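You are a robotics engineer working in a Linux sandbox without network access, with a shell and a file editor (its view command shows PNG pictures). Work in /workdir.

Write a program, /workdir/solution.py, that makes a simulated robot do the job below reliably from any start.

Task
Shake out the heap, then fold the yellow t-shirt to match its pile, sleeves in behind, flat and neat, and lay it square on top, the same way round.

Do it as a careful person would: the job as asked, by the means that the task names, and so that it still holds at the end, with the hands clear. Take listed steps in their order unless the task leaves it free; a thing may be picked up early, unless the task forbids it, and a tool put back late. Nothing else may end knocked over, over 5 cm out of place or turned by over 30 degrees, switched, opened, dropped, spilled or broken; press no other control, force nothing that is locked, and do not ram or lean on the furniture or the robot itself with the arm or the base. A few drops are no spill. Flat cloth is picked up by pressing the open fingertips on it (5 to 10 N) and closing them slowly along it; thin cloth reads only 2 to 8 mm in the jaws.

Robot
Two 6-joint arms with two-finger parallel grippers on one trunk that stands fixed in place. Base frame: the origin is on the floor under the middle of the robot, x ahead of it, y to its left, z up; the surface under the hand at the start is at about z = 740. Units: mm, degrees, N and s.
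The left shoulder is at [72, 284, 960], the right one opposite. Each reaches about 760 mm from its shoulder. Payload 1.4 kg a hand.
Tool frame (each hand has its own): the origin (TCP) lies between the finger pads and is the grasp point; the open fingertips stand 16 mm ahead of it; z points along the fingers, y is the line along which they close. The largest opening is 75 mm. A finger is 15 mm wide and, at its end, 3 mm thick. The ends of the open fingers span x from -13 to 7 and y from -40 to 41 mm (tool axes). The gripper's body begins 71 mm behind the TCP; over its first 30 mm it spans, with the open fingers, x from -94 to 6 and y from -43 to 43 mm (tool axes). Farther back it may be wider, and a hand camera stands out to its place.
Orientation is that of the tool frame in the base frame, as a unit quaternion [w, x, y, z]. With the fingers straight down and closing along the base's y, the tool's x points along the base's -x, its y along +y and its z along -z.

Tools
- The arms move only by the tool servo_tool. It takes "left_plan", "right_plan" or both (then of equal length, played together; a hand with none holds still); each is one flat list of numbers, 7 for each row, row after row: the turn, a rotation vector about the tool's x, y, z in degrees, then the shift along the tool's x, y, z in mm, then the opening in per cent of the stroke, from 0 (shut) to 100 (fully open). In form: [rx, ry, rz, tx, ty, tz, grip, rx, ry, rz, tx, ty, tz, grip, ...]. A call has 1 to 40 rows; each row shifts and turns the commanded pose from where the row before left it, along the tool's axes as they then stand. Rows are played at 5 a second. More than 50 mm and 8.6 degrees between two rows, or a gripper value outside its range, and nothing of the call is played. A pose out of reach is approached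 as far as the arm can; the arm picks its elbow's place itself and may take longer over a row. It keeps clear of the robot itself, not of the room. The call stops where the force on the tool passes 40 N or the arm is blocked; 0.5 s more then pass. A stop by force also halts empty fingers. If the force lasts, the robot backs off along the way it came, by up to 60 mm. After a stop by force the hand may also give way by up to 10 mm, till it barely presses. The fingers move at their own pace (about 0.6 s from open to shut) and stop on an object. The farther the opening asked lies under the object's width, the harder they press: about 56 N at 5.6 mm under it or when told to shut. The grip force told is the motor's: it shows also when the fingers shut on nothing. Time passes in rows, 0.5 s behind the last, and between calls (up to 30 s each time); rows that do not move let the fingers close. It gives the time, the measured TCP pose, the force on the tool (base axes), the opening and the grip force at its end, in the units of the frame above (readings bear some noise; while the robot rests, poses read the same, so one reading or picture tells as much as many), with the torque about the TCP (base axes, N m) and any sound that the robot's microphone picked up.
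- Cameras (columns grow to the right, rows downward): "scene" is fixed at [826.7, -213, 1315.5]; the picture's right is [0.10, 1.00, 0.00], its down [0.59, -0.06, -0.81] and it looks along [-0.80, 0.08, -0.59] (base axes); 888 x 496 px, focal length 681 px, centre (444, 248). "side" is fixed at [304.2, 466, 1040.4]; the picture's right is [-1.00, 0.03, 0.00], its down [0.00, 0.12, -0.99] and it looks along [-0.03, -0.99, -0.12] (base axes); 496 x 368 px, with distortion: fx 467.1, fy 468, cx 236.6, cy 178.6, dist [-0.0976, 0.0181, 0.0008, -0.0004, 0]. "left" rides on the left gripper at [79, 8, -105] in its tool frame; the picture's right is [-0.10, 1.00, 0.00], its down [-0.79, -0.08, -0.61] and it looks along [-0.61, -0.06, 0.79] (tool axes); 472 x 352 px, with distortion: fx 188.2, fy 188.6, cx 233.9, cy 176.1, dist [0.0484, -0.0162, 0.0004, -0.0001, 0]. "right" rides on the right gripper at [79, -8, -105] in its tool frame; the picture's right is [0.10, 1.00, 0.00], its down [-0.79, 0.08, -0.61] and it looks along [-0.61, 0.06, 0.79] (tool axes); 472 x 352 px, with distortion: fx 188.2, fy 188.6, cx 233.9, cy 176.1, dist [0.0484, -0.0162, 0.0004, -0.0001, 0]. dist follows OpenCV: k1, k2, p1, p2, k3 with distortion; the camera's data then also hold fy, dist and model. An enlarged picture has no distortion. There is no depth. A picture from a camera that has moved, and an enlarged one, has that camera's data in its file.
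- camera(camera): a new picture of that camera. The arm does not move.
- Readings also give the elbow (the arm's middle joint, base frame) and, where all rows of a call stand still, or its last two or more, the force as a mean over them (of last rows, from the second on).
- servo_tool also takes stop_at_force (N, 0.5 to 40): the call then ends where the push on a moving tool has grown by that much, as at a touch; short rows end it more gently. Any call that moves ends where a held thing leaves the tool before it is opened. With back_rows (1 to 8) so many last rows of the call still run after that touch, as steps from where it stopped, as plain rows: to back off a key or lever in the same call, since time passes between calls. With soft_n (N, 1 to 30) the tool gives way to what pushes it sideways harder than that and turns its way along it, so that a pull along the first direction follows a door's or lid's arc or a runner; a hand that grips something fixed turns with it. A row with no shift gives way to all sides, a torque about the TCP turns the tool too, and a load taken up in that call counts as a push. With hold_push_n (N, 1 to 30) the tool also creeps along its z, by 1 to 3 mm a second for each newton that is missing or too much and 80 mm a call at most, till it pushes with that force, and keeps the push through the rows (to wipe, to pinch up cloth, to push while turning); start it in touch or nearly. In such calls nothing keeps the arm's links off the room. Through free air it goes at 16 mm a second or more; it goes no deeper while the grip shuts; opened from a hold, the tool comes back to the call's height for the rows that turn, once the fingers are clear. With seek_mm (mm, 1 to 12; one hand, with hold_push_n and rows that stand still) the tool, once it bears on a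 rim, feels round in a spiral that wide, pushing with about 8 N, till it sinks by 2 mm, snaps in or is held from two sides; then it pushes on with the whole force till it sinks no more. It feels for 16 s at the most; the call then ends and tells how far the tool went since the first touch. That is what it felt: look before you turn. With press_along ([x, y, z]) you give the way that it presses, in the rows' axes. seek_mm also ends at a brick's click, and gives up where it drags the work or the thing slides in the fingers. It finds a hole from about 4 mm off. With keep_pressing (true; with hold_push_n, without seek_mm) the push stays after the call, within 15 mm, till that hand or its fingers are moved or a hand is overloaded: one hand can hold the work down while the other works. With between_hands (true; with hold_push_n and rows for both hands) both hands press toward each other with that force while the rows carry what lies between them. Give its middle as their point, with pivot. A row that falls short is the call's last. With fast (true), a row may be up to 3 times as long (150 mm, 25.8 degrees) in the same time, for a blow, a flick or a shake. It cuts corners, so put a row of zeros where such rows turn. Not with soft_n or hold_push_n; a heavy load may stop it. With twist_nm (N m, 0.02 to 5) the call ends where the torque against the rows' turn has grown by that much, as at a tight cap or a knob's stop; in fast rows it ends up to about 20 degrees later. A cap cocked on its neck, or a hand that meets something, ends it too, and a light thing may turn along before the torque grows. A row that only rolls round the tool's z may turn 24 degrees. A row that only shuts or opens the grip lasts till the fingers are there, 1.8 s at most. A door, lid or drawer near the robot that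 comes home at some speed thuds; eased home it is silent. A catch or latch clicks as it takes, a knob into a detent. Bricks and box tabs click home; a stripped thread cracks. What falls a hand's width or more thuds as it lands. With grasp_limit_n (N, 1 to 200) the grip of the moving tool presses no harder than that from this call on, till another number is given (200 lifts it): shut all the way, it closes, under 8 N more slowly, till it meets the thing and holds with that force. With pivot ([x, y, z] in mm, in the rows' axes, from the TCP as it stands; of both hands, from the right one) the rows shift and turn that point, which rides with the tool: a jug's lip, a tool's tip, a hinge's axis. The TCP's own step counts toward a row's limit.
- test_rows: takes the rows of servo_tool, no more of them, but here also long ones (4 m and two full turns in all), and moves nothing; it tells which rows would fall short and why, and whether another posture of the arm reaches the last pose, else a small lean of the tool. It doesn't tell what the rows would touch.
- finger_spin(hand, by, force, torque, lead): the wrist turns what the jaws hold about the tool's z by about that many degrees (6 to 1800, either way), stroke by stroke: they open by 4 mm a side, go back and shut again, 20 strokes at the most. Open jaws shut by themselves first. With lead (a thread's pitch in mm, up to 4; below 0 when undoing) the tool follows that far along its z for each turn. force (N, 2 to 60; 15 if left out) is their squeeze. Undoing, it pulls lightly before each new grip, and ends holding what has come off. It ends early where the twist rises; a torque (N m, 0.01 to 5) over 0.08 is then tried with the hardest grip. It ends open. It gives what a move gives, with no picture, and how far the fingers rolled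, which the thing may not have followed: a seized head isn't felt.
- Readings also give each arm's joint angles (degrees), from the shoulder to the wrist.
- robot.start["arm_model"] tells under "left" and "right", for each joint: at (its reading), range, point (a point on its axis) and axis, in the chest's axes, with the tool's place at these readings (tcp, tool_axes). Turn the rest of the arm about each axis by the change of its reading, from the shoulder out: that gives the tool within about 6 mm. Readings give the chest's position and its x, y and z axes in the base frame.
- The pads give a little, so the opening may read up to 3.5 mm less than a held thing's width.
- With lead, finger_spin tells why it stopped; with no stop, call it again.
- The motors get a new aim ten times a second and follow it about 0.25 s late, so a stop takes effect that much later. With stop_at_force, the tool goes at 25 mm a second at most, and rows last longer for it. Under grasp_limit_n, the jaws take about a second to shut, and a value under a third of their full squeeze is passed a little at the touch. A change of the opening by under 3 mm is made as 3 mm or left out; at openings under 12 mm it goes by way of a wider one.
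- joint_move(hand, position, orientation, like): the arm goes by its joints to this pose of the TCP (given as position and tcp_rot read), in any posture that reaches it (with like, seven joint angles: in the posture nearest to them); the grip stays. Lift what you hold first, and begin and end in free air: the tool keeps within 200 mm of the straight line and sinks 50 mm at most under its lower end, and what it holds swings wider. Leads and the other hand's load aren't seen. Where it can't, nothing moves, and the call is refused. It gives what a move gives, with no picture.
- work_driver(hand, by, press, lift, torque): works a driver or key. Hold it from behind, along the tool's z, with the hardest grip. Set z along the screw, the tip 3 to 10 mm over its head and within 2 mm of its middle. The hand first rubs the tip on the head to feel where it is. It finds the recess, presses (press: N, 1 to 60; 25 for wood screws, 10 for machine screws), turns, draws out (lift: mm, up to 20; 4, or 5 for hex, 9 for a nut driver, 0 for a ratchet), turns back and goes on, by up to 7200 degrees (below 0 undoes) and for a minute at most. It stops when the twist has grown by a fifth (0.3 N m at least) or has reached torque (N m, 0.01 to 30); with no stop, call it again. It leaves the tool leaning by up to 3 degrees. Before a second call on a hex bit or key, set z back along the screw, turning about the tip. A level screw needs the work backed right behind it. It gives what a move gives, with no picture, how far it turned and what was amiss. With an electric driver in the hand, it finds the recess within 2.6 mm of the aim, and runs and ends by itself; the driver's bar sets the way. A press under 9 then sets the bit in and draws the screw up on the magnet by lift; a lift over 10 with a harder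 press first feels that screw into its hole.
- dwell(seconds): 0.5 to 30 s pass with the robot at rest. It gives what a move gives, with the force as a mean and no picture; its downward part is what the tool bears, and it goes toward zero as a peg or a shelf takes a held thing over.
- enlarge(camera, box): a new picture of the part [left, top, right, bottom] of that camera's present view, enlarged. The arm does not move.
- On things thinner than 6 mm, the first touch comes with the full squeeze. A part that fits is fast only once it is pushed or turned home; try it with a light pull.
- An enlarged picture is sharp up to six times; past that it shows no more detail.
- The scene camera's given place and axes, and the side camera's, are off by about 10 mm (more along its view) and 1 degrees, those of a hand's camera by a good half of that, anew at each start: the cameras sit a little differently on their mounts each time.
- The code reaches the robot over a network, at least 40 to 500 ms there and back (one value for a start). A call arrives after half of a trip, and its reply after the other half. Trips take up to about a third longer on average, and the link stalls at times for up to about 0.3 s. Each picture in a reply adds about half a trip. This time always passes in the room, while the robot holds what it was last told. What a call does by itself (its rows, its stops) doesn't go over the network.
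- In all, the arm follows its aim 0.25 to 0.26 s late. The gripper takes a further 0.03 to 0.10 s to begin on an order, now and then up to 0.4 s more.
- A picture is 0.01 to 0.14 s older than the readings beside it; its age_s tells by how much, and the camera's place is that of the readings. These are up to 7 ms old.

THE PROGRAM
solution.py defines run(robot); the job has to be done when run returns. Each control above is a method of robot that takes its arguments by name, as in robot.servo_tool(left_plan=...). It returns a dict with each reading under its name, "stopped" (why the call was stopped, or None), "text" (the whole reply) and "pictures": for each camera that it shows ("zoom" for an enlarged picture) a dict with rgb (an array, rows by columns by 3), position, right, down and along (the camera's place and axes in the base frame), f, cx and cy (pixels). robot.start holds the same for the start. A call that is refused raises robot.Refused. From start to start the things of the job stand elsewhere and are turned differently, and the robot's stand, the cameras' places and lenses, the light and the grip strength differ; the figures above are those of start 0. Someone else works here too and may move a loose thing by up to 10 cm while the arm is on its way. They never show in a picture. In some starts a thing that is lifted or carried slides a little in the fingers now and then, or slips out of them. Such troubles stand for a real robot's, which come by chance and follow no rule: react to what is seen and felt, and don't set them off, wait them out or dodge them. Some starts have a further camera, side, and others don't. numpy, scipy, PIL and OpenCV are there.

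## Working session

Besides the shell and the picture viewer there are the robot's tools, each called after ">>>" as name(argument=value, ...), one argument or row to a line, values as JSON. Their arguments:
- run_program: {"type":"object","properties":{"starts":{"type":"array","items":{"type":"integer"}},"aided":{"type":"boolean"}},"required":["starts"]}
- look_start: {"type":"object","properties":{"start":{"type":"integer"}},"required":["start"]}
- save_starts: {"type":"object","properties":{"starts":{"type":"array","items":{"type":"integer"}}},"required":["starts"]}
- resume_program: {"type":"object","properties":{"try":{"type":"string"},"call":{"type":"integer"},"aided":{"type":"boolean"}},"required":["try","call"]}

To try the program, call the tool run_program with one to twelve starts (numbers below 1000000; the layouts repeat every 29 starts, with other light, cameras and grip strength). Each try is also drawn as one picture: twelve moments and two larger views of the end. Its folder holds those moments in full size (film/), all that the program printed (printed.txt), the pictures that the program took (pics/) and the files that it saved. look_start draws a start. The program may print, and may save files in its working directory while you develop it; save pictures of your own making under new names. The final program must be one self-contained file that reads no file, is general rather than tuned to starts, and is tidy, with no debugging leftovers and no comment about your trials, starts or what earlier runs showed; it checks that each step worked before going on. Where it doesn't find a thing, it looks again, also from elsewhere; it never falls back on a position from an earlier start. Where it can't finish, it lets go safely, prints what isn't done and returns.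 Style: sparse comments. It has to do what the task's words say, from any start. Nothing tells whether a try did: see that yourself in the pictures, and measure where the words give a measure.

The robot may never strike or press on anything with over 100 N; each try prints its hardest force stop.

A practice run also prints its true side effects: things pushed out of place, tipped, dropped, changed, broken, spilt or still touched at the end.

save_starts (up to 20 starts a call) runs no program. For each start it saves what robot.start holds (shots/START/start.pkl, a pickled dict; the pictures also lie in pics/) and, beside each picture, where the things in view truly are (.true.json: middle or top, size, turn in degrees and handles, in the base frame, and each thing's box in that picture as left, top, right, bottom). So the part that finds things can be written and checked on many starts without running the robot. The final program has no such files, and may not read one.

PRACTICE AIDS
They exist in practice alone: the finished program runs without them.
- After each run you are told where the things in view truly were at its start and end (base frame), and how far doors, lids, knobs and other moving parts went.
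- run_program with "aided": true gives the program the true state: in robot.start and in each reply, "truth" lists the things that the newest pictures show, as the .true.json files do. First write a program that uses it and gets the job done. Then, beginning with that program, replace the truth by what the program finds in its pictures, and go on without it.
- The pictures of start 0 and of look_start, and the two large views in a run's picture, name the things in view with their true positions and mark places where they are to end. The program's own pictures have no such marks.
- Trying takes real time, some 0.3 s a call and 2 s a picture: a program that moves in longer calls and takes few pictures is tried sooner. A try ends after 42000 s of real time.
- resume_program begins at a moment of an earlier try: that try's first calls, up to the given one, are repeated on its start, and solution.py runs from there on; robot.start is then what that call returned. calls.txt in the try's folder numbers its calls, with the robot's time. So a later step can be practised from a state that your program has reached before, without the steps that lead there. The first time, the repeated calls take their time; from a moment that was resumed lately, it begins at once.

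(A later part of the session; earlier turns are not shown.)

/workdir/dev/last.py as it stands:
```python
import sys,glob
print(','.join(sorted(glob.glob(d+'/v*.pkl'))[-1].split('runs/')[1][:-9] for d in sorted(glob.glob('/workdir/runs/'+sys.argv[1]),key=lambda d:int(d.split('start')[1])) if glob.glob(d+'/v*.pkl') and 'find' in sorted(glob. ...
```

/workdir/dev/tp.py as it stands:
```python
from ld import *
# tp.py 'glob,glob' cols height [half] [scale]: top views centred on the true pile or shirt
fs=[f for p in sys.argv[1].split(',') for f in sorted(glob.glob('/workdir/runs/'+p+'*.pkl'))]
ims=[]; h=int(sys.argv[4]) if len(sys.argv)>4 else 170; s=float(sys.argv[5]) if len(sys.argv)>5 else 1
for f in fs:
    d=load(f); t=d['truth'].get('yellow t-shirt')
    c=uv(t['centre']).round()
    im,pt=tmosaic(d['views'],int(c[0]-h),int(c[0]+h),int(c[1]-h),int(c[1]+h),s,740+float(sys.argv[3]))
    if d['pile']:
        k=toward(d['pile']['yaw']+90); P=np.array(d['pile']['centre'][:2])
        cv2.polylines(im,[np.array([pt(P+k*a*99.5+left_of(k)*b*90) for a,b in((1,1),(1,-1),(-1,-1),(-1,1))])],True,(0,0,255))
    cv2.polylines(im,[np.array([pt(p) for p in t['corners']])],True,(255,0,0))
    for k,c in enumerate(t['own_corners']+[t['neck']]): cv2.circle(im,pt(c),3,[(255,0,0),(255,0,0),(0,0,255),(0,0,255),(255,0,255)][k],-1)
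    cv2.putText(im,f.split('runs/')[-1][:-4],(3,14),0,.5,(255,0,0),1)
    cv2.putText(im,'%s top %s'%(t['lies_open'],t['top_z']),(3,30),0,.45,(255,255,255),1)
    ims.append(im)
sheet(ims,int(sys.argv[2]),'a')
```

```bash
cd /workdir/dev && cat dv.py e63.py mk.py ed.py seq.py all.sh; ls ../runs | tail -30
```

```text
# ================================================================ dev only
import pickle, time, base64, zlib, os
np.set_printoptions(precision=0, suppress=True, linewidth=200)
LATER = 0
LOG = open("log.txt", "w", buffering=1)
T0 = time.time()


def say(*a):
    print(*a, file=LOG)


def tab(u, v, z):
    return np.array([(u + v) / 2 ** .5, (u - v) / 2 ** .5, z])


def uv(p):
    p = np.array(p, float)
    return np.r_[(p[0] + p[1]) / 2 ** .5, (p[0] - p[1]) / 2 ** .5, p[2:]]


STAND = {s: (0, 0) for s in range(29)}
for ss, d in [((6, 16, 26, 27), (0, 50)), ((1, 8, 28), (50, 0)), ((2, 10), (-50, 50)), ((5,), (-50, 100)), ((19, 21), (-100, 50))]:
    for s in ss:
        STAND[s] = d


class Proxy:
    def __init__(self, robot, count=0):
        self.r, self.n, self.start, self.Refused = robot, count, robot.start, robot.Refused
        self.t = robot.start["time"]
        self.truth = {}
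        self.piles = None
        self.both = []
        self.take(robot.start)

    def take(self, r):
        piles = [t for t in r.get("truth", []) if "folded" in t["name"]]
        if piles:
            self.piles = max(piles, key=lambda t: t["centre"][2])
            self.both = piles
        for t in r.get("truth", []):
            self.truth[t["name"]] = t

    @property
    def shirt(self):
        return self.truth.get("yellow t-shirt")

    def __getattr__(self, name):
        f = getattr(self.r, name)

        def call(**kw):
            t0 = time.time()
            r = f(**kw)
            self.n += 1
            self.take(r)
            if "time" in r:
                self.t = r["time"]
            for l in r.get("text", "").split("\n"):
                if "out of reach" in l or "leant" in l:
                    say("   !! call", self.n, l[:170])
            if r.get("stopped"):
                say("   !! call", self.n, name, "stopped:", r["stopped"])
            return r
        return call


def show(g, tag, *hands):
    for h in hands or ["right"]:
        say("%-8s #%d t=%.1f %s" % (tag, g.robot.n, g.robot.t, h[0]), "uv", uv(g.position(h)), "err", uv(g.reading(h)[0] - g.command[h][0]),
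            "F", uv(g.force(h)), "open", g.opening(h), "st", g.target(h)[1])


def show_truth(g, tag):
    t = g.robot.shirt
    if t:
        say("==", tag, "#%d" % g.robot.n, "t=%.0f" % g.robot.t, "top", t.get("top_z"), "open", t.get("lies_open"))


def dump(g, tag, views, **more):
    pickle.dump(dict(views=[v.__dict__ for v in views], truth=g.robot.truth, pile=g.robot.piles, cal={h: c.__dict__ for h, c in g.cal.items()}, **more),
                open("v%03d_%s.pkl" % (g.robot.n, tag), "wb"))


def packed(v):
    return ("@" + type(v).__name__, v.__dict__) if isinstance(v, (Box, Shape)) else v


def unpacked(v):
    if isinstance(v, tuple) and v and isinstance(v[0], str) and v[0].startswith("@"):
        o = object.__new__(globals()[v[0][1:]])
        o.__dict__.update(v[1])
        return o
    return v


def checkpoint(g, **more):
    state = {k: packed(v) for k, v in g.__dict__.items() if k not in ("robot", "last", "cal", "views")}
    data = dict(n=g.robot.n, start=g.robot.number, rig=state, cal={h: c.__dict__ for h, c in g.cal.items()}, truth=g.robot.truth, piles=g.robot.piles,
                last={k: v for k, v in g.last.items() if k not in ("pictures", "arm_model")}, more={k: packed(v) for k, v in more.items()})
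    data = pickle.dumps(data)
    if not FAKE:
        open("c%03d.pkl" % g.robot.n, "wb").write(zlib.compress(data))


def begin(robot):
    if RESUME is None:
        p = Proxy(robot)
        p.number = which(robot)
        return Job(p), {}
    c = pickle.loads(zlib.decompress(base64.b64decode(RESUME)))
    p = Proxy(robot, c["n"])
    p.number = c["start"]
    p.truth = {**c["truth"], **p.truth}
    p.piles = p.piles or c["piles"]
    p.start = c["last"]
    g = Job(p)
    g.__dict__.update({k: unpacked(v) for k, v in c["rig"].items()})
    for h in g.cal:
        g.cal[h].__dict__.update(c["cal"][h])
    return g, {k: unpacked(v) for k, v in c["more"].items()}


def which(robot):
    table = {0: [270.4, -22.9, 985.1, 264.1, -293.0, 982.9], 1: [272.0, -12.9, 985.1, 293.8, -356.4, 983.1], 2: [269.3, -33.0, 985.1, 318.3, -431.6, 983.5], 3: [302.5, 302.1, 981.9, 263.9, -291.6, 982.4], 4: [271.3, -16.7, 985.3, 262.5, -293.9, 982.7], 5: [305.7, 297.9, 982.8, 280.9, -393.2, 983.1], 6: [269.6, -38.9, 985.6, 261.9, -296.2, 983.0], 7: [272.3, -7.2, 985.1, 242.2, -308.6, 1024.0], 8: [271.4, 11.7, 984.9, 280.1, -277.0, 1032.7], 9: [271.4, 1.0, 985.1, 264.3, -290.9, 982.4], 10: [270.7, -20.7, 985.3, 301.9, -360.0, 983.1], 11: [302.8, 299.7, 982.5, 289.8, -335.6, 983.4], 12: [270.1, -32.7, 985.9, 332.1, -344.9, 984.2], 13: [305.6, 301.1, 982.8, 261.7, -361.6, 982.5], 14: [271.6, -1.0, 984.9, 238.6, -362.8, 982.5], 15: [269.9, -14.0, 984.9, 268.6, -288.4, 1009.7], 16: [271.8, -19.9, 985.8, 253.1, -300.3, 1007.7], 17: [271.5, -20.0, 985.6, 266.0, -383.9, 982.8], 18: [272.0, -2.7, 985.1, 249.2, -304.0, 982.5], 19: [274.4, -46.9, 985.1, 323.9, -392.4, 983.3], 20: [271.8, -31.2, 985.5, 328.2, -380.2, 983.2], 21: [305.8, 297.9, 983.9, 331.4, -370.6, 983.3], 22: [271.6, -0.5, 984.9, 245.4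, -373.8, 982.6], 23: [269.1, -39.0, 985.7, 280.1, -357.4, 982.8], 24: [272.4, -19.5, 985.5, 270.3, -323.3, 982.4], 25: [305.5, 300.0, 982.4, 279.1, -435.8, 982.9], 26: [270.7, -21.7, 986.0, 247.5, -304.4, 982.6], 27: [270.0, -33.1, 985.9, 244.1, -372.9, 1005.3], 28: [273.0, -19.0, 985.2, 301.4, -407.8, 983.2]}
    key = np.array(robot.start["left_position"] + robot.start["right_position"])
    return min(table, key=lambda s: np.linalg.norm(key - table[s]))


FAKE = os.getcwd().startswith("/tmp/fake")


def T(u, v):
    return tab(u, v, 0)[:2]


def H(du, dv):
    return heading(T(du, dv))


def note(g, tag, *what):
    if tag == "views":
        if not FAKE:
            dump(g, what[0], what[1])
        t = g.robot.shirt or {}
        say("==", what[0], "#%d t=%.0f real %.0f" % (g.robot.n, g.robot.t, time.time() - T0), "top", t.get("top_z"), "open", t.get("lies_open"),
            *[(*uv(t["centre"][:2]).round().astype(int).tolist(), round((-45 - t["yaw"]) % 360)) for t in g.robot.both if what[0] == "find"])
    elif tag == "snap":
        if not FAKE:
            g.robot.camera(camera="scene")
    elif tag == "checkpoint":
        checkpoint(g)
    elif tag == "box":
        b = what[0]
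        say("    box", uv(b.middle), "theta %.0f" % ((45 - heading(b.collar)) % 360), b.size, "fill %.2f" % b.fill)
    elif what and all(isinstance(w, str) and w in BASE for w in what):
        show(g, tag, *what)
    else:
        say("   ", tag, *[np.round(w, 2) if isinstance(w, (float, np.floating)) else np.array(w) if isinstance(w, list) else w for w in what])


Hands.note = note


import traceback
_plan=Rig.plan
def plan(g,paths,speed,turn):
    try: return _plan(g,paths,speed,turn)
    except Stopped:
        say('CLOSE',[f.name for f in traceback.extract_stack()[-5:-1]],'gap now',gap(g.command))
        for h in BASE: say('   now',h,uv(g.target(h)[0]),g.target(h)[1])
        for h in paths:
            for pt in paths[h]: say('    ',h,None if pt[0] is None else uv(pt[0]),pt[1])
        raise
Rig.plan=plan


def run(robot):
    g, _ = begin(robot)
    for step in (lambda: (g.learn_bench(), g.make_room(), g.stack(g.fold())), g.put_pile_back):
        try:
            step()
        except Failed as failure:
            say("GAVE UP", failure)
            g.release()
    g.release()
    say("END", g.robot.t, "home", uv(g.home.middle), "pile", uv(g.pile.middle), g.home.turn_to(g.pile), g.home.size, g.pile.size)
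import sys,base64
# mk.py experiment.py [checkpoint.pkl]
parts=[open('/workdir/dev/'+f).read() for f in ('p_geo.py','p_rig.py','p_see.py','p_hands.py','p_job.py','dv.py')]
res='RESUME = None\n' if len(sys.argv)<3 or sys.argv[2]=='-' else 'RESUME = "%s"\n'%base64.b64encode(open(sys.argv[2],'rb').read()).decode()
extra=''.join(a+'\n' for a in sys.argv[3:])
open('/workdir/solution.py','w').write(''.join(parts)+'\n'+res+extra+open('/workdir/dev/'+sys.argv[1]).read())
compile(open('/workdir/solution.py').read(),'s','exec')
def sub(f,a,b):
    s=open(f).read()
    assert s.count(a)==1,(f,a,s.count(a))
    open(f,'w').write(s.replace(a,b))
def cut(f,a,b,new):
    s=open(f).read(); i=s.index(a); j=s.index(b,i) if b else len(s)
    open(f,'w').write(s[:i]+new+s[j:])
G,R,S,H,J='p_geo.py','p_rig.py','p_see.py','p_hands.py','p_job.py'
from ld import *
import re
# seq.py TRY[:a:b] ... : the states at each fit, with pinch places
ims=[]
for a in sys.argv[2:]:
    d,*r=a.split(':'); L=open('/workdir/runs/'+d+'/log.txt').read().split('\n')
    F=[i for i,l in enumerate(L) if l.startswith('    fit')]
    for i,j in list(zip(F,F[1:]+[F[-1]]))[slice(*map(int,r)) if r else slice(None)]:
        n=int(re.search(r'#(\d+)',L[i-1]).group(1)); D=load('/workdir/runs/%s/v%03d_shirt.pkl'%(d,n)); t=D['truth']['yellow t-shirt']
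        im,pt=tmosaic(D['views'],-200,420,290,860,1.95,744)
        for k,c in enumerate(t['own_corners']+[t['neck']]): cv2.circle(im,pt(c),3,[(255,0,0),(255,0,0),(0,0,255),(0,0,255),(255,0,255)][k],-1)
        for l in L[i:j]:
            if l.startswith(('pinched','laid')):
                q=np.array(re.search(r'\[([^\]]*)\]',l).group(1).split(),float)
                cv2.drawMarker(im,pt(T(*q[:2])),(0,0,0) if l[0]=='p' else (255,255,255),cv2.MARKER_CROSS if l.split()[3]=='l' else cv2.MARKER_TILTED_CROSS,9,2)
        cv2.putText(im,'%s/%d %.2f'%(d[9:],n,t['lies_open']),(3,14),0,.5,(255,255,255),1)
        ims.append(im)
sheet(ims,int(sys.argv[1]),'a')
#!/bin/bash
cd /workdir/dev; for s in ${@:-$(seq 0 28)}; do echo $s; done | xargs -P2 -I{} sh -c 'python3 fake.py {} 2>&1 | tail -2 | cut -c1-230'
059_start8
060_start0
061_start8
062_start8
063_start8
064_start11
064_start12
064_start13
064_start14
064_start16
064_start17
064_start19
064_start26
064_start28
064_start4
064_start5
064_start7
065_start0
066_start1
066_start11
066_start12
066_start13
066_start16
066_start17
066_start2
066_start20
066_start21
066_start28
066_start4
066_start5
```

```bash
cd /workdir/dev && mkdir -p old/c15 && cp p_*.py dv.py old/c15/ && python3 mk.py e63.py && python3 tp.py $(python3 last.py '066_*') 4 55 170 0.9; ls ../runs/066_start4
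```

```text
c053.pkl
c078.pkl
c101.pkl
c126.pkl
c149.pkl
c172.pkl
c196.pkl
c208.pkl
c223.pkl
c237.pkl
c249.pkl
c263.pkl
c277.pkl
c293.pkl
c351.pkl
c369.pkl
calls.txt
film
film.png
log.txt
pics
printed.txt
solution.py
v043_cal.pkl
v047_find.pkl
v053_shirt.pkl
v078_shirt.pkl
v101_shirt.pkl
v126_shirt.pkl
v149_shirt.pkl
v172_shirt.pkl
v196_shirt.pkl
v208_shirt.pkl
v223_shirt.pkl
v237_shirt.pkl
v249_shirt.pkl
v263_shirt.pkl
v277_shirt.pkl
v293_shirt.pkl
v297_find.pkl
v301_find.pkl
v310_find.pkl
v318_find.pkl
v326_find.pkl
v334_find.pkl
v342_find.pkl
v351_find.pkl
v355_find.pkl
v369_find.pkl
v377_find.pkl
v385_find.pkl
```

View /workdir/v/a.jpg

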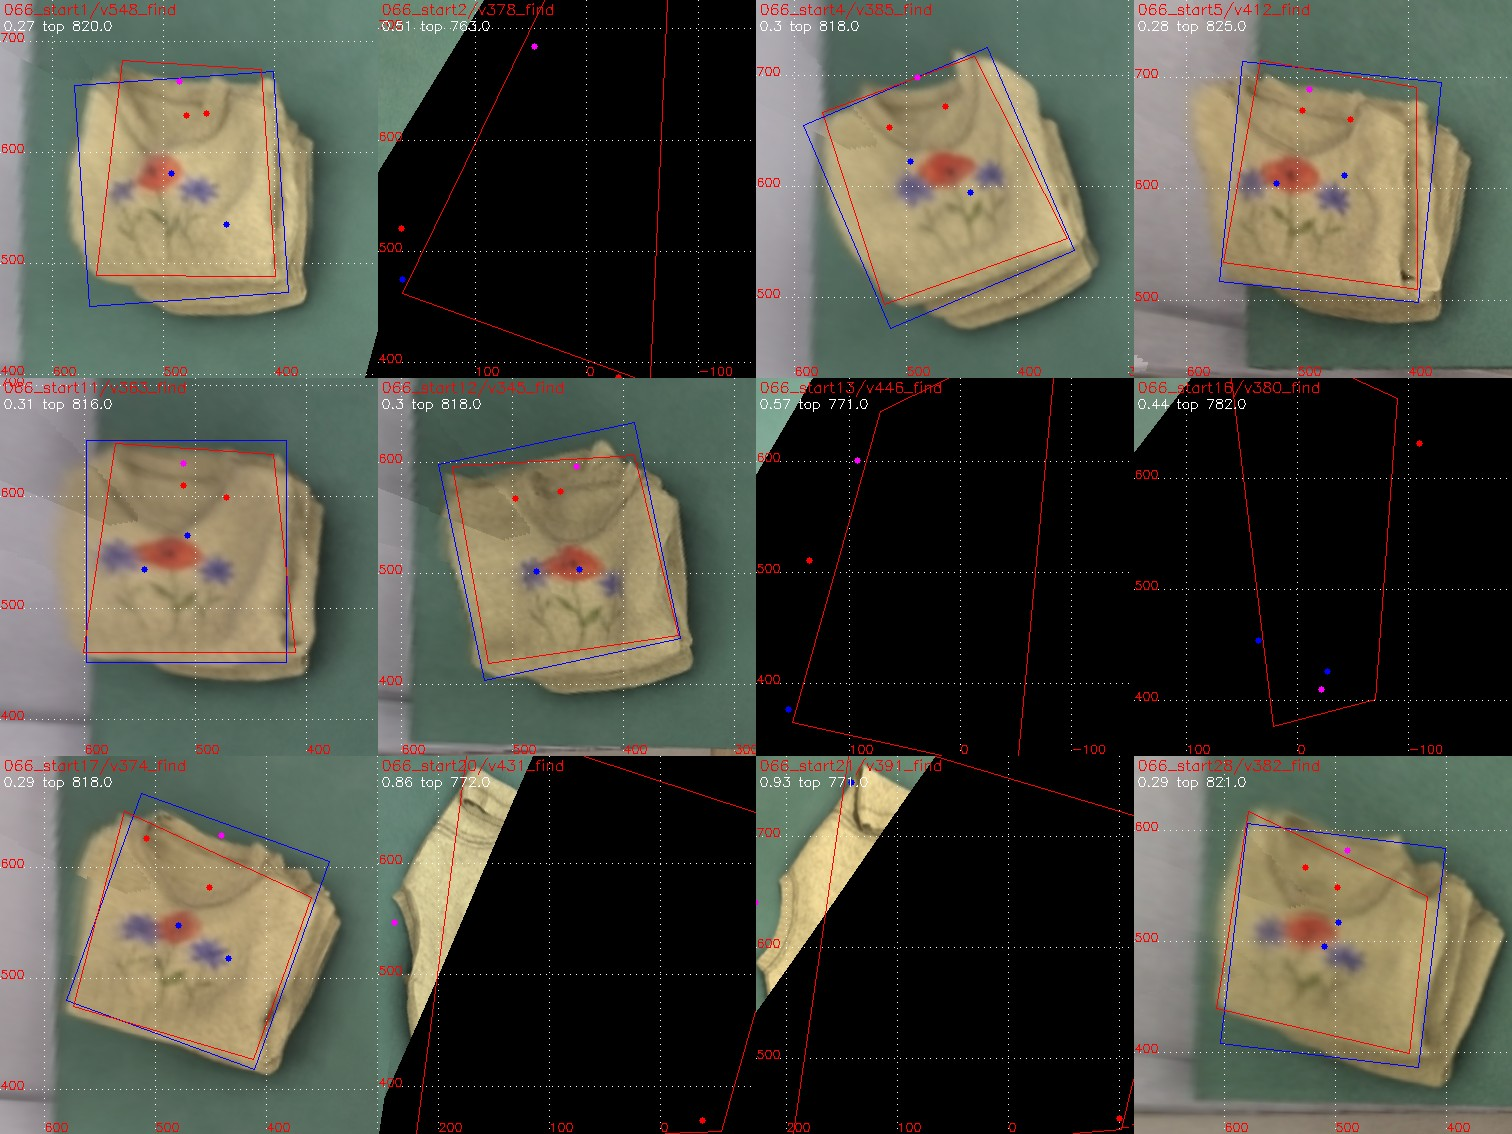

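```bash
cd /workdir/dev && python3 seq.py 6 066_start20 066_start21 && grep -E "FAILED|fit" ../runs/066_start20/log.txt ../runs/066_start21/log.txt | cut -c9-120
```

```text
066_start20/log.txt:    fit 16.72 56.21 20.0 0.22 True [183. 528.] [-94. -35.]
066_start20/log.txt:    fit 8.38 0.0 2.45 0.67 False [-185.  558.] [99. 13.]
066_start20/log.txt:    fit 3.53 178.25 3.66 0.95 False [259. 612.] [-96. -27.]
066_start20/log.txt:    fit 7.42 172.17 1.94 0.82 False [-185.  527.] [99. 13.]
066_start20/log.txt:    fit 8.17 186.28 9.77 0.89 False [267. 591.] [-98. -22.]
066_start20/log.txt:    fit 6.98 194.84 1.35 0.79 False [-197.  521.] [99. 16.]
066_start20/log.txt:    fit 10.23 167.13 14.27 0.85 False [255. 565.] [-99. -16.]
066_start20/log.txt:    fit 11.1 178.99 14.85 0.63 False [134. 408.] [-75.  66.]
066_start20/log.txt:    fit 10.69 115.53 9.67 0.77 True [-69. 400.] [81. 58.]
066_start20/log.txt:    fit 12.24 90.0 14.92 0.72 False [208. 626.] [-96. -28.]
066_start20/log.txt:    fit 7.36 204.0 1.92 0.74 False [-176.  509.] [96. 26.]
066_start20/log.txt:    fit 8.98 192.73 13.65 0.86 False [200. 645.] [-93. -36.]
066_start20/log.txt:    fit 6.39 195.75 6.5 0.92 True [-170.  568.] [100.   4.]
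066_start20/log.txt:    fit 10.35 183.68 13.75 0.85 False [236. 609.] [-96. -28.]
066_start20/log.txt:    fit 6.72 194.24 1.11 0.83 False [-192.  536.] [99. 13.]
066_start21/log.txt:    fit 15.92 82.95 20.0 0.22 False [-69. 474.] [97. 26.]
066_start21/log.txt:    fit 7.73 177.95 1.85 0.7 False [-203.  545.] [100.   6.]
066_start21/log.txt:    FAILED stopped in row 6 (right hand): the held thing left the tool; the commanded pose i
066_start21/log.txt:    fit 14.26 134.44 19.93 0.35 False [322. 555.] [-91.  41.]
066_start21/log.txt:    fit 14.78 104.72 19.34 0.35 False [273. 531.] [-98.  20.]
066_start21/log.txt:    fit 10.92 0.0 7.39 0.68 False [287. 544.] [-100.   -5.]
066_start21/log.txt:    fit 6.99 168.24 8.76 0.89 True [114. 453.] [-53.  85.]
066_start21/log.txt:    FAILED the arms would come too close
066_start21/log.txt:    fit 7.02 177.49 8.81 0.9 True [126. 443.] [-60.  80.]
066_start21/log.txt:    fit 11.79 72.92 9.25 0.69 False [-114.  397.] [82. 57.]
066_start21/log.txt:    fit 8.32 163.45 3.73 0.8 False [-174.  531.] [100.  -2.]
066_start21/log.txt:    fit 9.18 171.14 13.93 0.84 True [214. 674.] [-96. -29.]
066_start21/log.txt:    fit 5.81 168.92 1.56 0.91 False [-195.  563.] [99. 15.]
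066_start21/log.txt:    fit 8.2 168.39 2.63 0.75 False [-189.  539.] [100.   9.]
```

View /workdir/v/a.jpg

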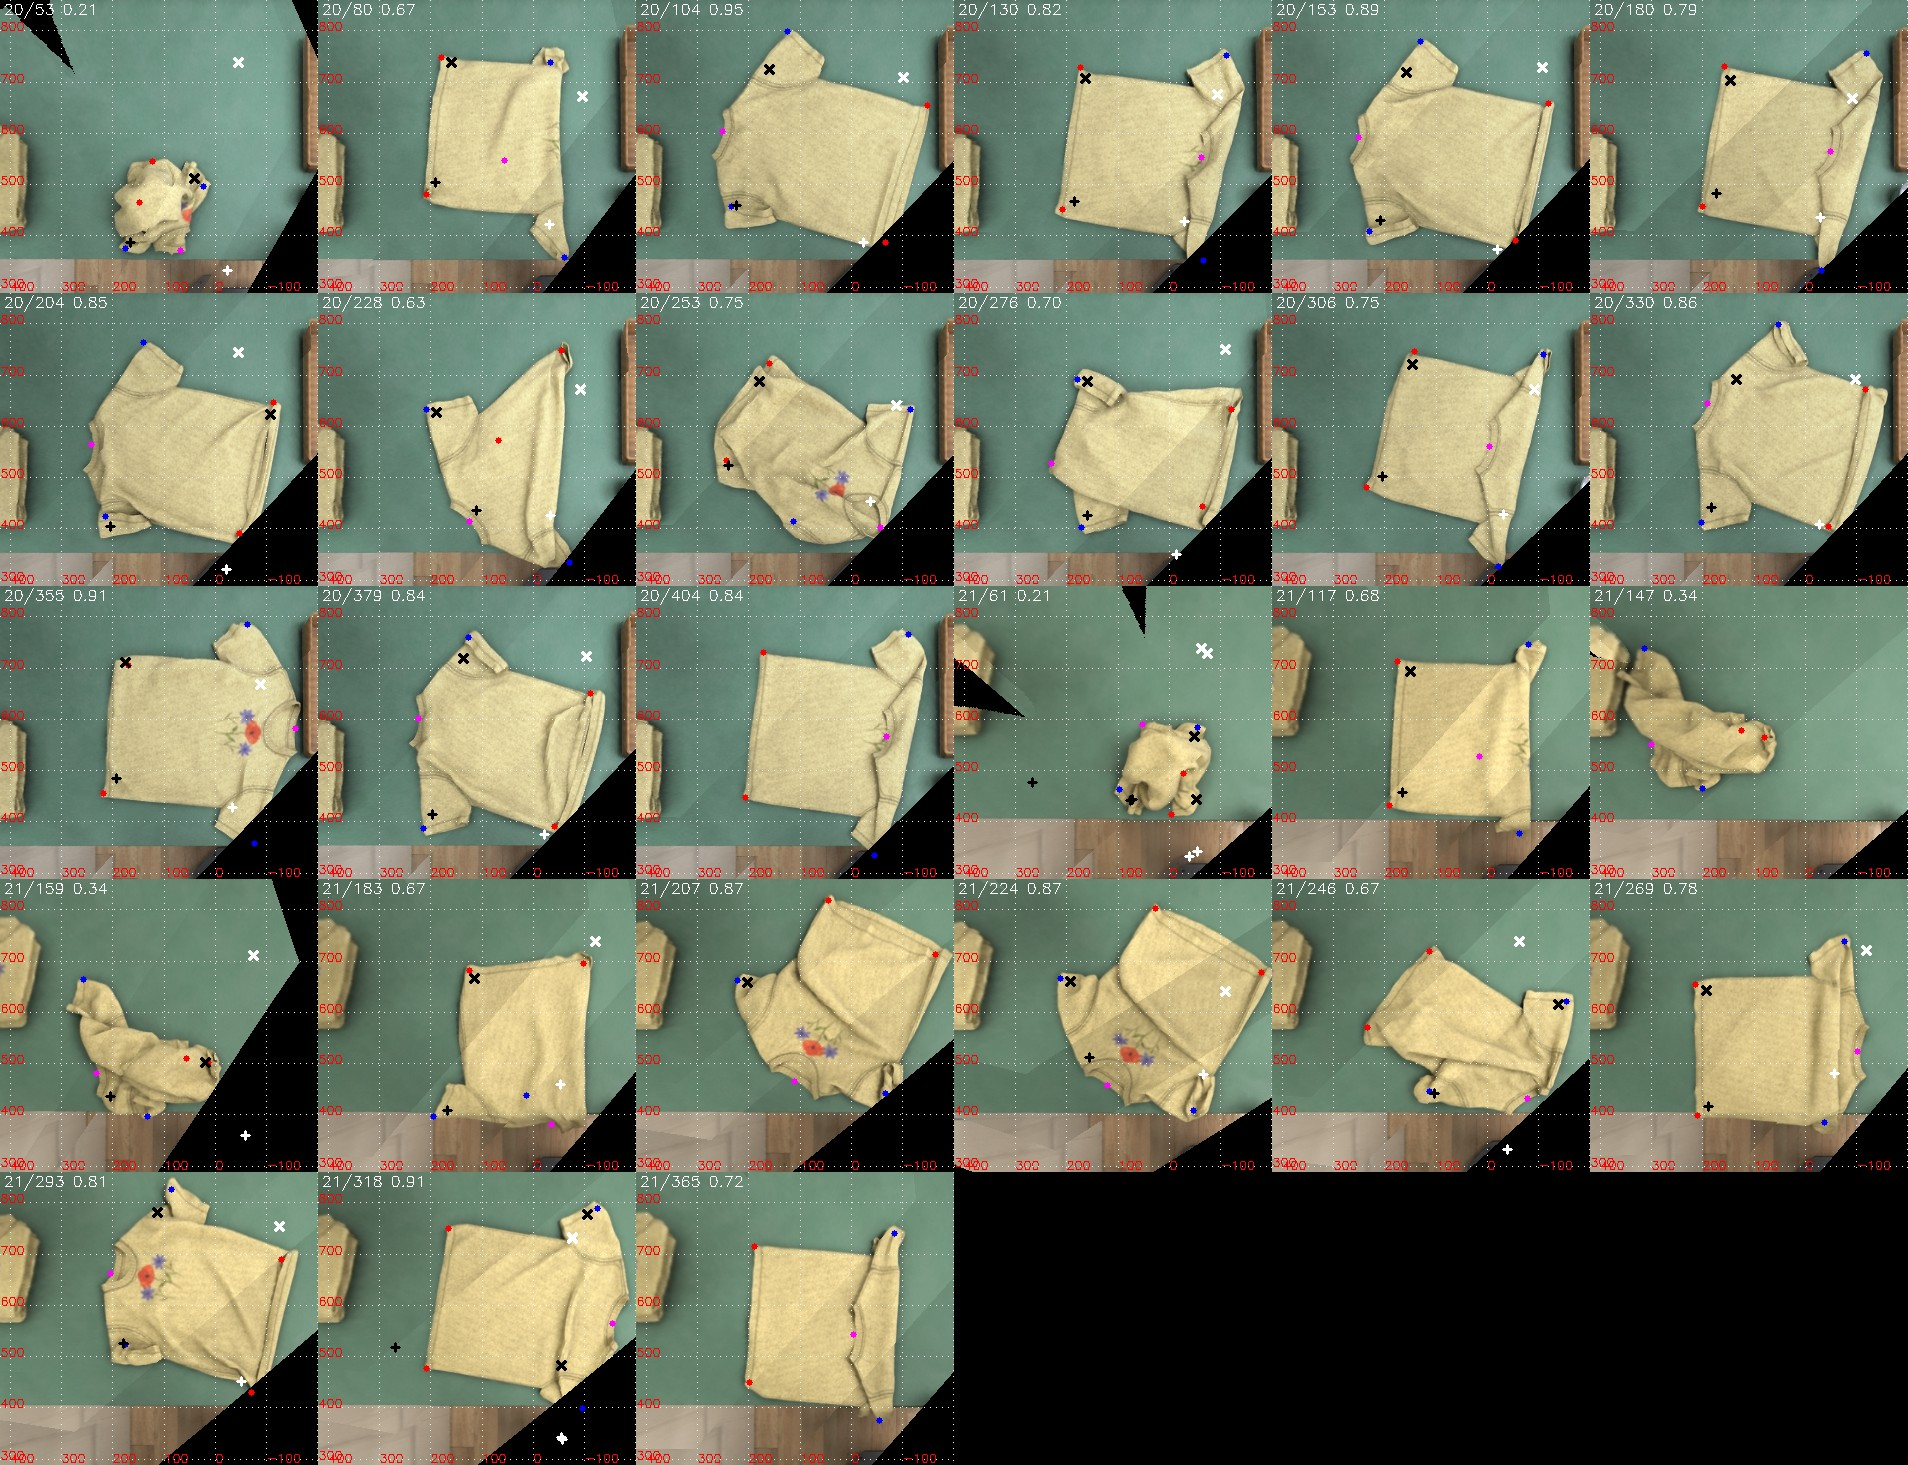

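```bash
cd /workdir/dev && cat lays2.py && python3 lays2.py '06[46]_start*' | cut -c1-200; diff old/c14/p_job.py p_job.py | grep -A6 -B6 let_go | head -40; grep -n "def let_go" -A5 old/c14/p_hands.py
```

```text
from ld import *
import re
num=lambda s,k:np.array(re.findall(r'\[([^\]]*)\]',s)[k].split(),float)
rows=[]
for g in sys.argv[1:]:
  for d in sorted(glob.glob('/workdir/runs/'+g)):
    L=open(d+'/log.txt').read().split('\n'); F=[i for i,l in enumerate(L) if l.startswith('    fit')]
    for a,b in zip(F,F[1:]):
        fa,fb=L[a].split(),L[b].split(); S=L[a:b]
        if float(fa[3])>5 or any('FAILED' in l or 'side' in l for l in S): continue
        P={l.split()[3]:(num(l,0),num(l,-1),l.split('open')[1].split()[0]) for l in S if l.startswith('pinched')}
        laid=[l for l in S if l.startswith('laid')]
        neck,down=num(L[a],0),num(L[a],1)/100
        if len(P)<2 or not laid or down[0]<0: continue
        n=int(re.search(r'#(\d+)',L[b-1]).group(1)); m=int(re.search(r'#(\d+)',L[a-1]).group(1))
        t0=pickle.load(open(d+'/v%03d_shirt.pkl'%m,'rb'))['truth']['yellow t-shirt']
        t=pickle.load(open(d+'/v%03d_shirt.pkl'%n,'rb'))['truth']['yellow t-shirt']
        C=sorted([uv(c) for c in t['own_corners'][:2]],key=lambda c:c[1]); N=uv(t['neck'])
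        C0=sorted([uv(c) for c in t0['own_corners'][:2]],key=lambda c:c[1])
        far=np.array([-down[1],down[0]])
        p=tab(*P['r'][0]); y=uv(axes_of('right',p,P['r'][1])[:,1])[:2]; ang=wrap(heading(y)-heading(down)-45,180)+45
        loc=[(P[h][0]-c)[:2]@np.c_[down,far] for h,c in zip('lr',C0)]
        rows.append((ang,'%s/%d ang %.0f roll %.0f>%.0f L %s R %s open %s %s -> hem %s  cornerdist %.0f %.0f open %.2f'%(d[14:].replace('start',''),n,ang,P['r'][1][2],num(laid[1],-1)[2],loc[0].round(),loc[1].round(),P['l'][2],P['r'][2],fb[3],*[np.linalg.norm((c-N)[:2]) for c in C],t['lies_open'])))
for r in sorted(rows): print(r[1])
066_21/365 ang -10 roll 25>-61 L [67. 31.] R [-259. -231.] open 1.7 3.7 -> hem 2.63  cornerdist 223 259 open 0.72
064_26/144 ang -6 roll 30>15 L [-26.  19.] R [-19. -27.] open 1.9 2.6 -> hem 2.48  cornerdist 383 400 open 0.95
066_5/101 ang -5 roll 29>13 L [-21.  14.] R [-21. -12.] open 2.4 2.6 -> hem 4.98  cornerdist 383 401 open 0.97
064_5/101 ang -5 roll 30>14 L [-20.  17.] R [-21.  -6.] open 3.2 3.1 -> hem 2.47  cornerdist 376 402 open 0.97
066_20/104 ang -5 roll 30>17 L [-15.  25.] R [-20.  -7.] open 2.0 2.0 -> hem 3.66  cornerdist 385 403 open 0.95
066_28/199 ang 1 roll 35>33 L [-36.  21.] R [-26. -14.] open 2.6 3.6 -> hem 9.44  cornerdist 351 374 open 0.86
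064_17/446 ang 2 roll 38>21 L [-27.  28.] R [-23.  -6.] open 2.5 1.8 -> hem 4.08  cornerdist 370 384 open 0.93
066_17/149 ang 2 roll 34>26 L [-29.  26.] R [-18.  -6.] open 2.4 1.8 -> hem 5.39  cornerdist 386 384 open 0.93
064_7/224 ang 2 roll 31>23 L [-15.  35.] R [-18. -14.] open 2.5 1.9 -> hem 7.3  cornerdist 349 368 open 0.87
064_4/106 ang 2 roll 38>25 L [-31.  36.] R [-30.  -7.] open 2.5 2.2 -> hem 4.3  cornerdist 338 398 open 0.97
066_1/204 ang 2 roll 35>31 L [-20.  14.] R [-18.  27.] open 2.2 1.5 -> hem 11.98  cornerdist 287 302 open 0.76
064_13/207 ang 2 roll 34>25 L [-28.  13.] R [-22.  -8.] open 2.4 1.9 -> hem 3.29  cornerdist 312 332 open 0.82
066_4/101 ang 2 roll 39>24 L [-23.  30.] R [-29.  -2.] open 1.8 2.5 -> hem 4.43  cornerdist 344 405 open 0.95
066_17/197 ang 8 roll 46>30 L [-20.  13.] R [-22. -24.] open 2.8 1.9 -> hem 7.45  cornerdist 358 393 open 0.92
066_12/160 ang 9 roll 47>33 L [-33.  12.] R [-29. -27.] open 2.9 2.6 -> hem 4.21  cornerdist 381 397 open 0.99
066_13/210 ang 9 roll 46>31 L [-27.  20.] R [-17. -24.] open 2.9 1.9 -> hem 9.36  cornerdist 342 374 open 0.90
064_12/111 ang 9 roll 47>31 L [-21.  17.] R [-26. -16.] open 2.2 2.2 -> hem 2.48  cornerdist 390 403 open 0.94
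064_13/113 ang 9 roll 46>31 L [-23.  21.] R [-24. -16.] open 2.2 2.2 -> hem 10.14  cornerdist 315 400 open 0.87
066_4/196 ang 10 roll 36>31 L [-20.  27.] R [-25. -12.] open 1.8 2.2 -> hem 5.14  cornerdist 382 402 open 0.96
066_13/162 ang 26 roll -108>-108 L [-17.  11.] R [-22. -33.] open 3.1 2.9 -> hem 11.47  cornerdist 353 352 open 0.89
066_1/354 ang 27 roll -108>-108 L [-21.  27.] R [-20. -21.] open 2.7 1.8 -> hem 5.86  cornerdist 381 397 open 0.93
066_11/176 ang 28 roll -108>-108 L [-23.   4.] R [-25. -14.] open 1.7 1.5 -> hem 4.19  cornerdist 368 402 open 0.93
066_12/112 ang 29 roll -108>-108 L [-25.  13.] R [-26. -23.] open 2.4 1.7 -> hem 8.68  cornerdist 370 345 open 0.92
066_20/204 ang 29 roll -108>-108 L [-23.  29.] R [-15. -24.] open 2.5 1.8 -> hem 14.27  cornerdist 337 363 open 0.85
064_28/102 ang 29 roll -108>-108 L [-29.  27.] R [-25. -13.] open 2.6 2.2 -> hem 3.8  cornerdist 384 401 open 0.96
064_17/101 ang 29 roll -108>-108 L [-21.  17.] R [-26. -15.] open 2.8 1.9 -> hem 2.03  cornerdist 387 406 open 0.98
066_13/113 ang 30 roll -108>-108 L [-24.  17.] R [-17. -15.] open 3.4 1.7 -> hem 4.64  cornerdist 385 403 open 0.95
066_20/153 ang 30 roll -108>-108 L [-20.  19.] R [-13. -19.] open 2.5 1.8 -> hem 9.77  cornerdist 367 377 open 0.89
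066_28/103 ang 30 roll -108>-108 L [-26.  21.] R [-22. -16.] open 2.2 2.2 -> hem 5.46  cornerdist 376 399 open 0.97
066_2/110 ang 30 roll -108>-108 L [-30.  20.] R [-23. -18.] open 2.4 2.4 -> hem 4.2  cornerdist 385 408 open 0.97
066_21/293 ang 30 roll -108>-108 L [-22.  17.] R [-22. -13.] open 2.7 3.4 -> hem 13.93  cornerdist 359 334 open 0.81
064_19/149 ang 32 roll -108>-108 L [-19.  30.] R [-16. -20.] open 2.7 1.7 -> hem 4.1  cornerdist 386 396 open 0.90
066_1/107 ang 33 roll -108>-108 L [-17.  28.] R [-27. -13.] open 2.0 1.8 -> hem 4.73  cornerdist 379 384 open 0.96
064_14/126 ang 34 roll -108>-108 L [-25.  22.] R [-22. -29.] open 2.9 1.8 -> hem 1.45  cornerdist 381 406 open 0.95
066_11/128 ang 36 roll -108>-108 L [-29.  23.] R [-27. -22.] open 3.0 1.5 -> hem 4.49  cornerdist 385 404 open 0.96
064_11/126 ang 36 roll -108>-108 L [-34.  25.] R [-31. -19.] open 2.1 2.1 -> hem 4.55  cornerdist 382 403 open 0.96
066_2/170 ang 73 roll -46>-85 L [-37.  19.] R [-16. -37.] open 2.4 1.6 -> hem 10.91  cornerdist 368 356 open 0.89
064_17/307 ang 73 roll -46>-81 L [-30.  22.] R [-26. -23.] open 2.8 3.6 -> hem 12.69  cornerdist 356 347 open 0.89
066_20/330 ang 74 roll -52>-82 L [-25.  29.] R [ -2. -27.] open 3.0 3.2 -> hem 13.65  cornerdist 336 310 open 0.86
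064_13/161 ang 88 roll -39>-65 L [-22.  10.] R [-16. -28.] open 2.6 2.2 -> hem 12.73  cornerdist 346 323 open 0.88
066_1/155 ang 88 roll -34>-59 L [-19.  29.] R [ -3. -11.] open 2.0 3.2 -> hem 13.05  cornerdist 347 330 open 0.86
066_4/149 ang 89 roll -39>-66 L [-25.  22.] R [-22. -21.] open 2.5 2.9 -> hem 13.35  cornerdist 333 309 open 0.83
066_17/101 ang 89 roll -40>-65 L [-25.  29.] R [-19. -19.] open 2.2 2.3 -> hem 12.13  cornerdist 348 335 open 0.90
066_28/151 ang 93 roll -28>-47 L [-27.   1.] R [ -7. -36.] open 2.2 2.9 -> hem 12.6  cornerdist 360 314 open 0.87
064_7/178 ang 96 roll -24>-55 L [-13.  31.] R [  0. -23.] open 2.1 2.1 -> hem 10.17  cornerdist 366 337 open 0.87
064_17/353 ang 96 roll -30>-59 L [-27.  31.] R [-20. -22.] open 3.2 2.5 -> hem 12.94  cornerdist 369 308 open 0.88
>         self.go(speed=55, **self.both([{h: (now[h] + shift, None, None) for h in BASE}, halfway, self.line(over, length + 40, across)]))
262c264
<         far = left_of(down) * np.sign(left_of(down) @ (self.into - 0.7 * self.along))
---
>         far = left_of(down) * np.sign(left_of(down) @ (self.into - 1.5 * self.along))
267c269,271
<         self.let_go(left=-0.8 * unit(left_of(across) + 0.6 * across), right=-0.8 * left_of(across))
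---
>         self.go(**{h: [(self.target(h)[0] + UP * (TABLE + 4 - self.position(h)[2]), None, None)] for h in BASE})
>         self.note("down", *BASE)
>         self.let_go(22, 31, left=-1.35 * unit(left_of(across) + 0.4 * across), right=-1.2 * left_of(across))
277c281
<             elif crosswise.flat:
---
>             elif crosswise.error < min(11.5, shape.error - 4):
279c283
<             elif shape.share > 0.38 and shape.misfit(POINTS[:, 1] > 230) < 9:
136:    def let_go(self, width=36, **away):
137-        """Opens a little and draws the fingers off, each hand its given way, and up."""
138-        steps = ((2, 0, 0.6), (6, 0, 1), (22, 3, 1), (32, 20, 1), (34, 70, 1))
139-        self.go(**{h: [(self.target(h)[0] + np.r_[way * a, b], None, width * c) for a, b, c in steps] for h, way in away.items()})
140-
141-    def closing(self, hand):
```

```bash
cd /workdir/dev && python3 seq.py 6 066_start13 066_start16 066_start2 && grep -E "FAILED|fit" ../runs/066_start{13,16,2}/log.txt | cut -c9-120; grep -A12 CLOSE ../runs/066_start21/log.txt | head -50
```

```text
066_start13/log.txt:    fit 15.9 87.21 20.0 0.22 True [ 30. 424.] [94. 34.]
066_start13/log.txt:    fit 8.31 17.94 2.57 0.7 False [-204.  531.] [98. 18.]
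066_start13/log.txt:    fit 4.27 184.2 4.64 0.96 False [256. 566.] [-99. -17.]
066_start13/log.txt:    fit 7.68 181.02 2.44 0.81 False [-190.  499.] [98. 20.]
066_start13/log.txt:    fit 8.06 202.14 11.47 0.91 False [227. 621.] [-95. -31.]
066_start13/log.txt:    fit 4.49 175.92 3.2 0.92 True [-183.  547.] [100.   8.]
066_start13/log.txt:    fit 7.14 190.14 9.36 0.91 False [250. 572.] [-98. -18.]
066_start13/log.txt:    fit 10.05 200.88 13.73 0.73 False [155. 421.] [-81.  59.]
066_start13/log.txt:    fit 10.73 112.94 14.18 0.79 False [157. 714.] [-70. -71.]
066_start13/log.txt:    FAILED a pose was out of reach
066_start13/log.txt:    fit 11.24 58.67 6.18 0.68 False [322. 632.] [-96. -27.]
066_start13/log.txt:    fit 10.57 131.27 13.11 0.69 False [117. 395.] [-82.  58.]
066_start13/log.txt:    fit 13.41 137.43 17.73 0.6 False [140. 497.] [-89.  45.]
066_start13/log.txt:    FAILED the fingers did not catch the cloth
066_start13/log.txt:    fit 11.23 0.0 6.44 0.53 False [-194.  665.] [ 82. -57.]
066_start13/log.txt:    fit 9.73 127.4 12.86 0.64 True [ 80. 395.] [-76.  65.]
066_start13/log.txt:    fit 12.27 183.52 13.18 0.82 False [-94. 392.] [77. 64.]
066_start16/log.txt:    fit 15.99 87.62 20.0 0.22 False [ 22. 468.] [97. 23.]
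066_start16/log.txt:    fit 12.43 0.0 8.24 0.4 False [-293.  665.] [ 85. -53.]
066_start16/log.txt:    fit 11.17 84.28 7.05 0.61 False [257. 620.] [-98. -20.]
066_start16/log.txt:    FAILED a pose was out of reach
066_start16/log.txt:    fit 11.52 0.0 7.25 0.54 False [361. 584.] [-100.    4.]
066_start16/log.txt:    fit 12.42 0.0 7.73 0.47 False [-300.  587.] [ 95. -32.]
066_start16/log.txt:    fit 12.14 109.47 16.25 0.7 True [229. 597.] [-94. -33.]
066_start16/log.txt:    FAILED stopped in row 17 (right hand): the arm was blocked; the commanded pose is now th
066_start16/log.txt:    fit 12.21 106.22 15.9 0.7 True [231. 600.] [-94. -34.]
066_start16/log.txt:    fit 11.49 52.64 5.99 0.66 False [255. 682.] [-97. -24.]
066_start16/log.txt:    fit 13.42 145.63 18.76 0.56 False [123. 582.] [-92. -39.]
066_start16/log.txt:    fit 10.91 110.68 10.21 0.77 True [-117.  759.] [ 62. -79.]
066_start16/log.txt:    fit 11.81 0.0 7.57 0.46 False [-246.  654.] [ 88. -48.]
066_start16/log.txt:    fit 12.06 0.0 7.64 0.44 False [252. 642.] [-95. -32.]
066_start16/log.txt:    FAILED the fingers did not catch the cloth
066_start2/log.txt:    fit 16.77 58.5 20.0 0.22 True [118. 568.] [-94. -33.]
066_start2/log.txt:    fit 8.1 0.0 1.96 0.67 False [-201.  531.] [99. 16.]
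066_start2/log.txt:    fit 3.71 213.48 4.2 0.99 False [244. 637.] [-98. -22.]
066_start2/log.txt:    fit 7.3 199.04 1.82 0.87 False [-225.  581.] [99. 14.]
066_start2/log.txt:    fit 9.69 134.91 4.78 0.72 False [-135.  468.] [95. 31.]
066_start2/log.txt:    fit 7.36 176.12 10.91 0.91 False [197. 708.] [-91. -42.]
066_start2/log.txt:    fit 12.35 169.01 17.31 0.8 False [265. 634.] [-82. -57.]
066_start2/log.txt:    fit 7.76 154.73 2.47 0.71 False [-197.  497.] [99. 13.]
066_start2/log.txt:    FAILED stopped in row 11 (right hand): the held thing left the tool; the commanded pose i
066_start2/log.txt:    fit 12.44 32.33 7.53 0.59 False [469. 642.] [-98. -19.]
066_start2/log.txt:    fit 11.95 68.68 9.3 0.57 False [409. 610.] [-96. -26.]
066_start2/log.txt:    fit 11.23 149.89 7.8 0.74 False [-234.  626.] [99. 13.]
066_start2/log.txt:    fit 11.1 109.66 6.51 0.67 False [314. 642.] [-96. -26.]
066_start2/log.txt:    fit 11.57 79.13 10.99 0.78 False [-98. 425.] [81. 59.]
066_start2/log.txt:    fit 5.03 182.47 4.69 0.92 True [-214.  588.] [99. 13.]
066_start2/log.txt:    fit 10.82 144.74 6.73 0.75 True [-138.  484.] [96. 29.]
CLOSE ['lay_again', 'open_heap', 'shake_and_lay', 'go'] gap now 18.920534581969974
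   now left [-121.  453.  759.] [ 63. -13.   7.]
   now right [202. 659. 756.] [ 21. -20.  42.]
     left [-63. 451. 899.] None
     left [  88.  385. 1020.] (30, np.float64(-2.3332468153015853), np.float64(20.0))
     left [ 241.  362. 1170.] (30, np.float64(0.0), np.float64(20.0))
     right [259. 657. 896.] None
     right [ 260.  719. 1020.] [ 0. -0. 76.]
     right [ 222.  739. 1170.] [ -0.  -0. 103.]
    FAILED the arms would come too close
CLOSE ['release', '<lambda>', 'rise', 'go'] gap now 18.869506851228834
   now left [-121.  453.  759.] [ 63. -13.   7.]
   now right [202. 659. 755.] [ 21. -20.  42.]
     left [-121.  453.  890.] None
     right [202. 659. 890.] None
== shirt #224 t=307 real 2326 top 772.0 open 0.87
    fit 7.02 177.49 8.81 0.9 True [126. 443.] [-60.  80.]
    aim left [ 2. -2.] 0.98 [-1. -1.  6.]
    aim right [-2. -4.] 0.96 [2. 2. 8.]
pressed  #228 t=313.6 l uv [162. 516. 752.] err [-5. 21. 33.] F [-0.  3.  5.] open 26.2 st [48.  6. -5.]
pressed  #228 t=313.6 r uv [208. 665. 747.] err [10.  9. 22.] F [1. 1. 8.] open 33.7 st [ 18. -20.  48.]
closed   #229 t=314.9 l uv [155. 516. 752.] err [-1. 23. 36.] F [0. 1. 3.] open 2.4 st [48.  6. -5.]
closed   #229 t=314.9 r uv [200. 667. 746.] err [18. 14. 25.] F [ 0. -0.  8.] open 2.4 st [ 18. -20.  48.]
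```

View /workdir/v/a.jpg

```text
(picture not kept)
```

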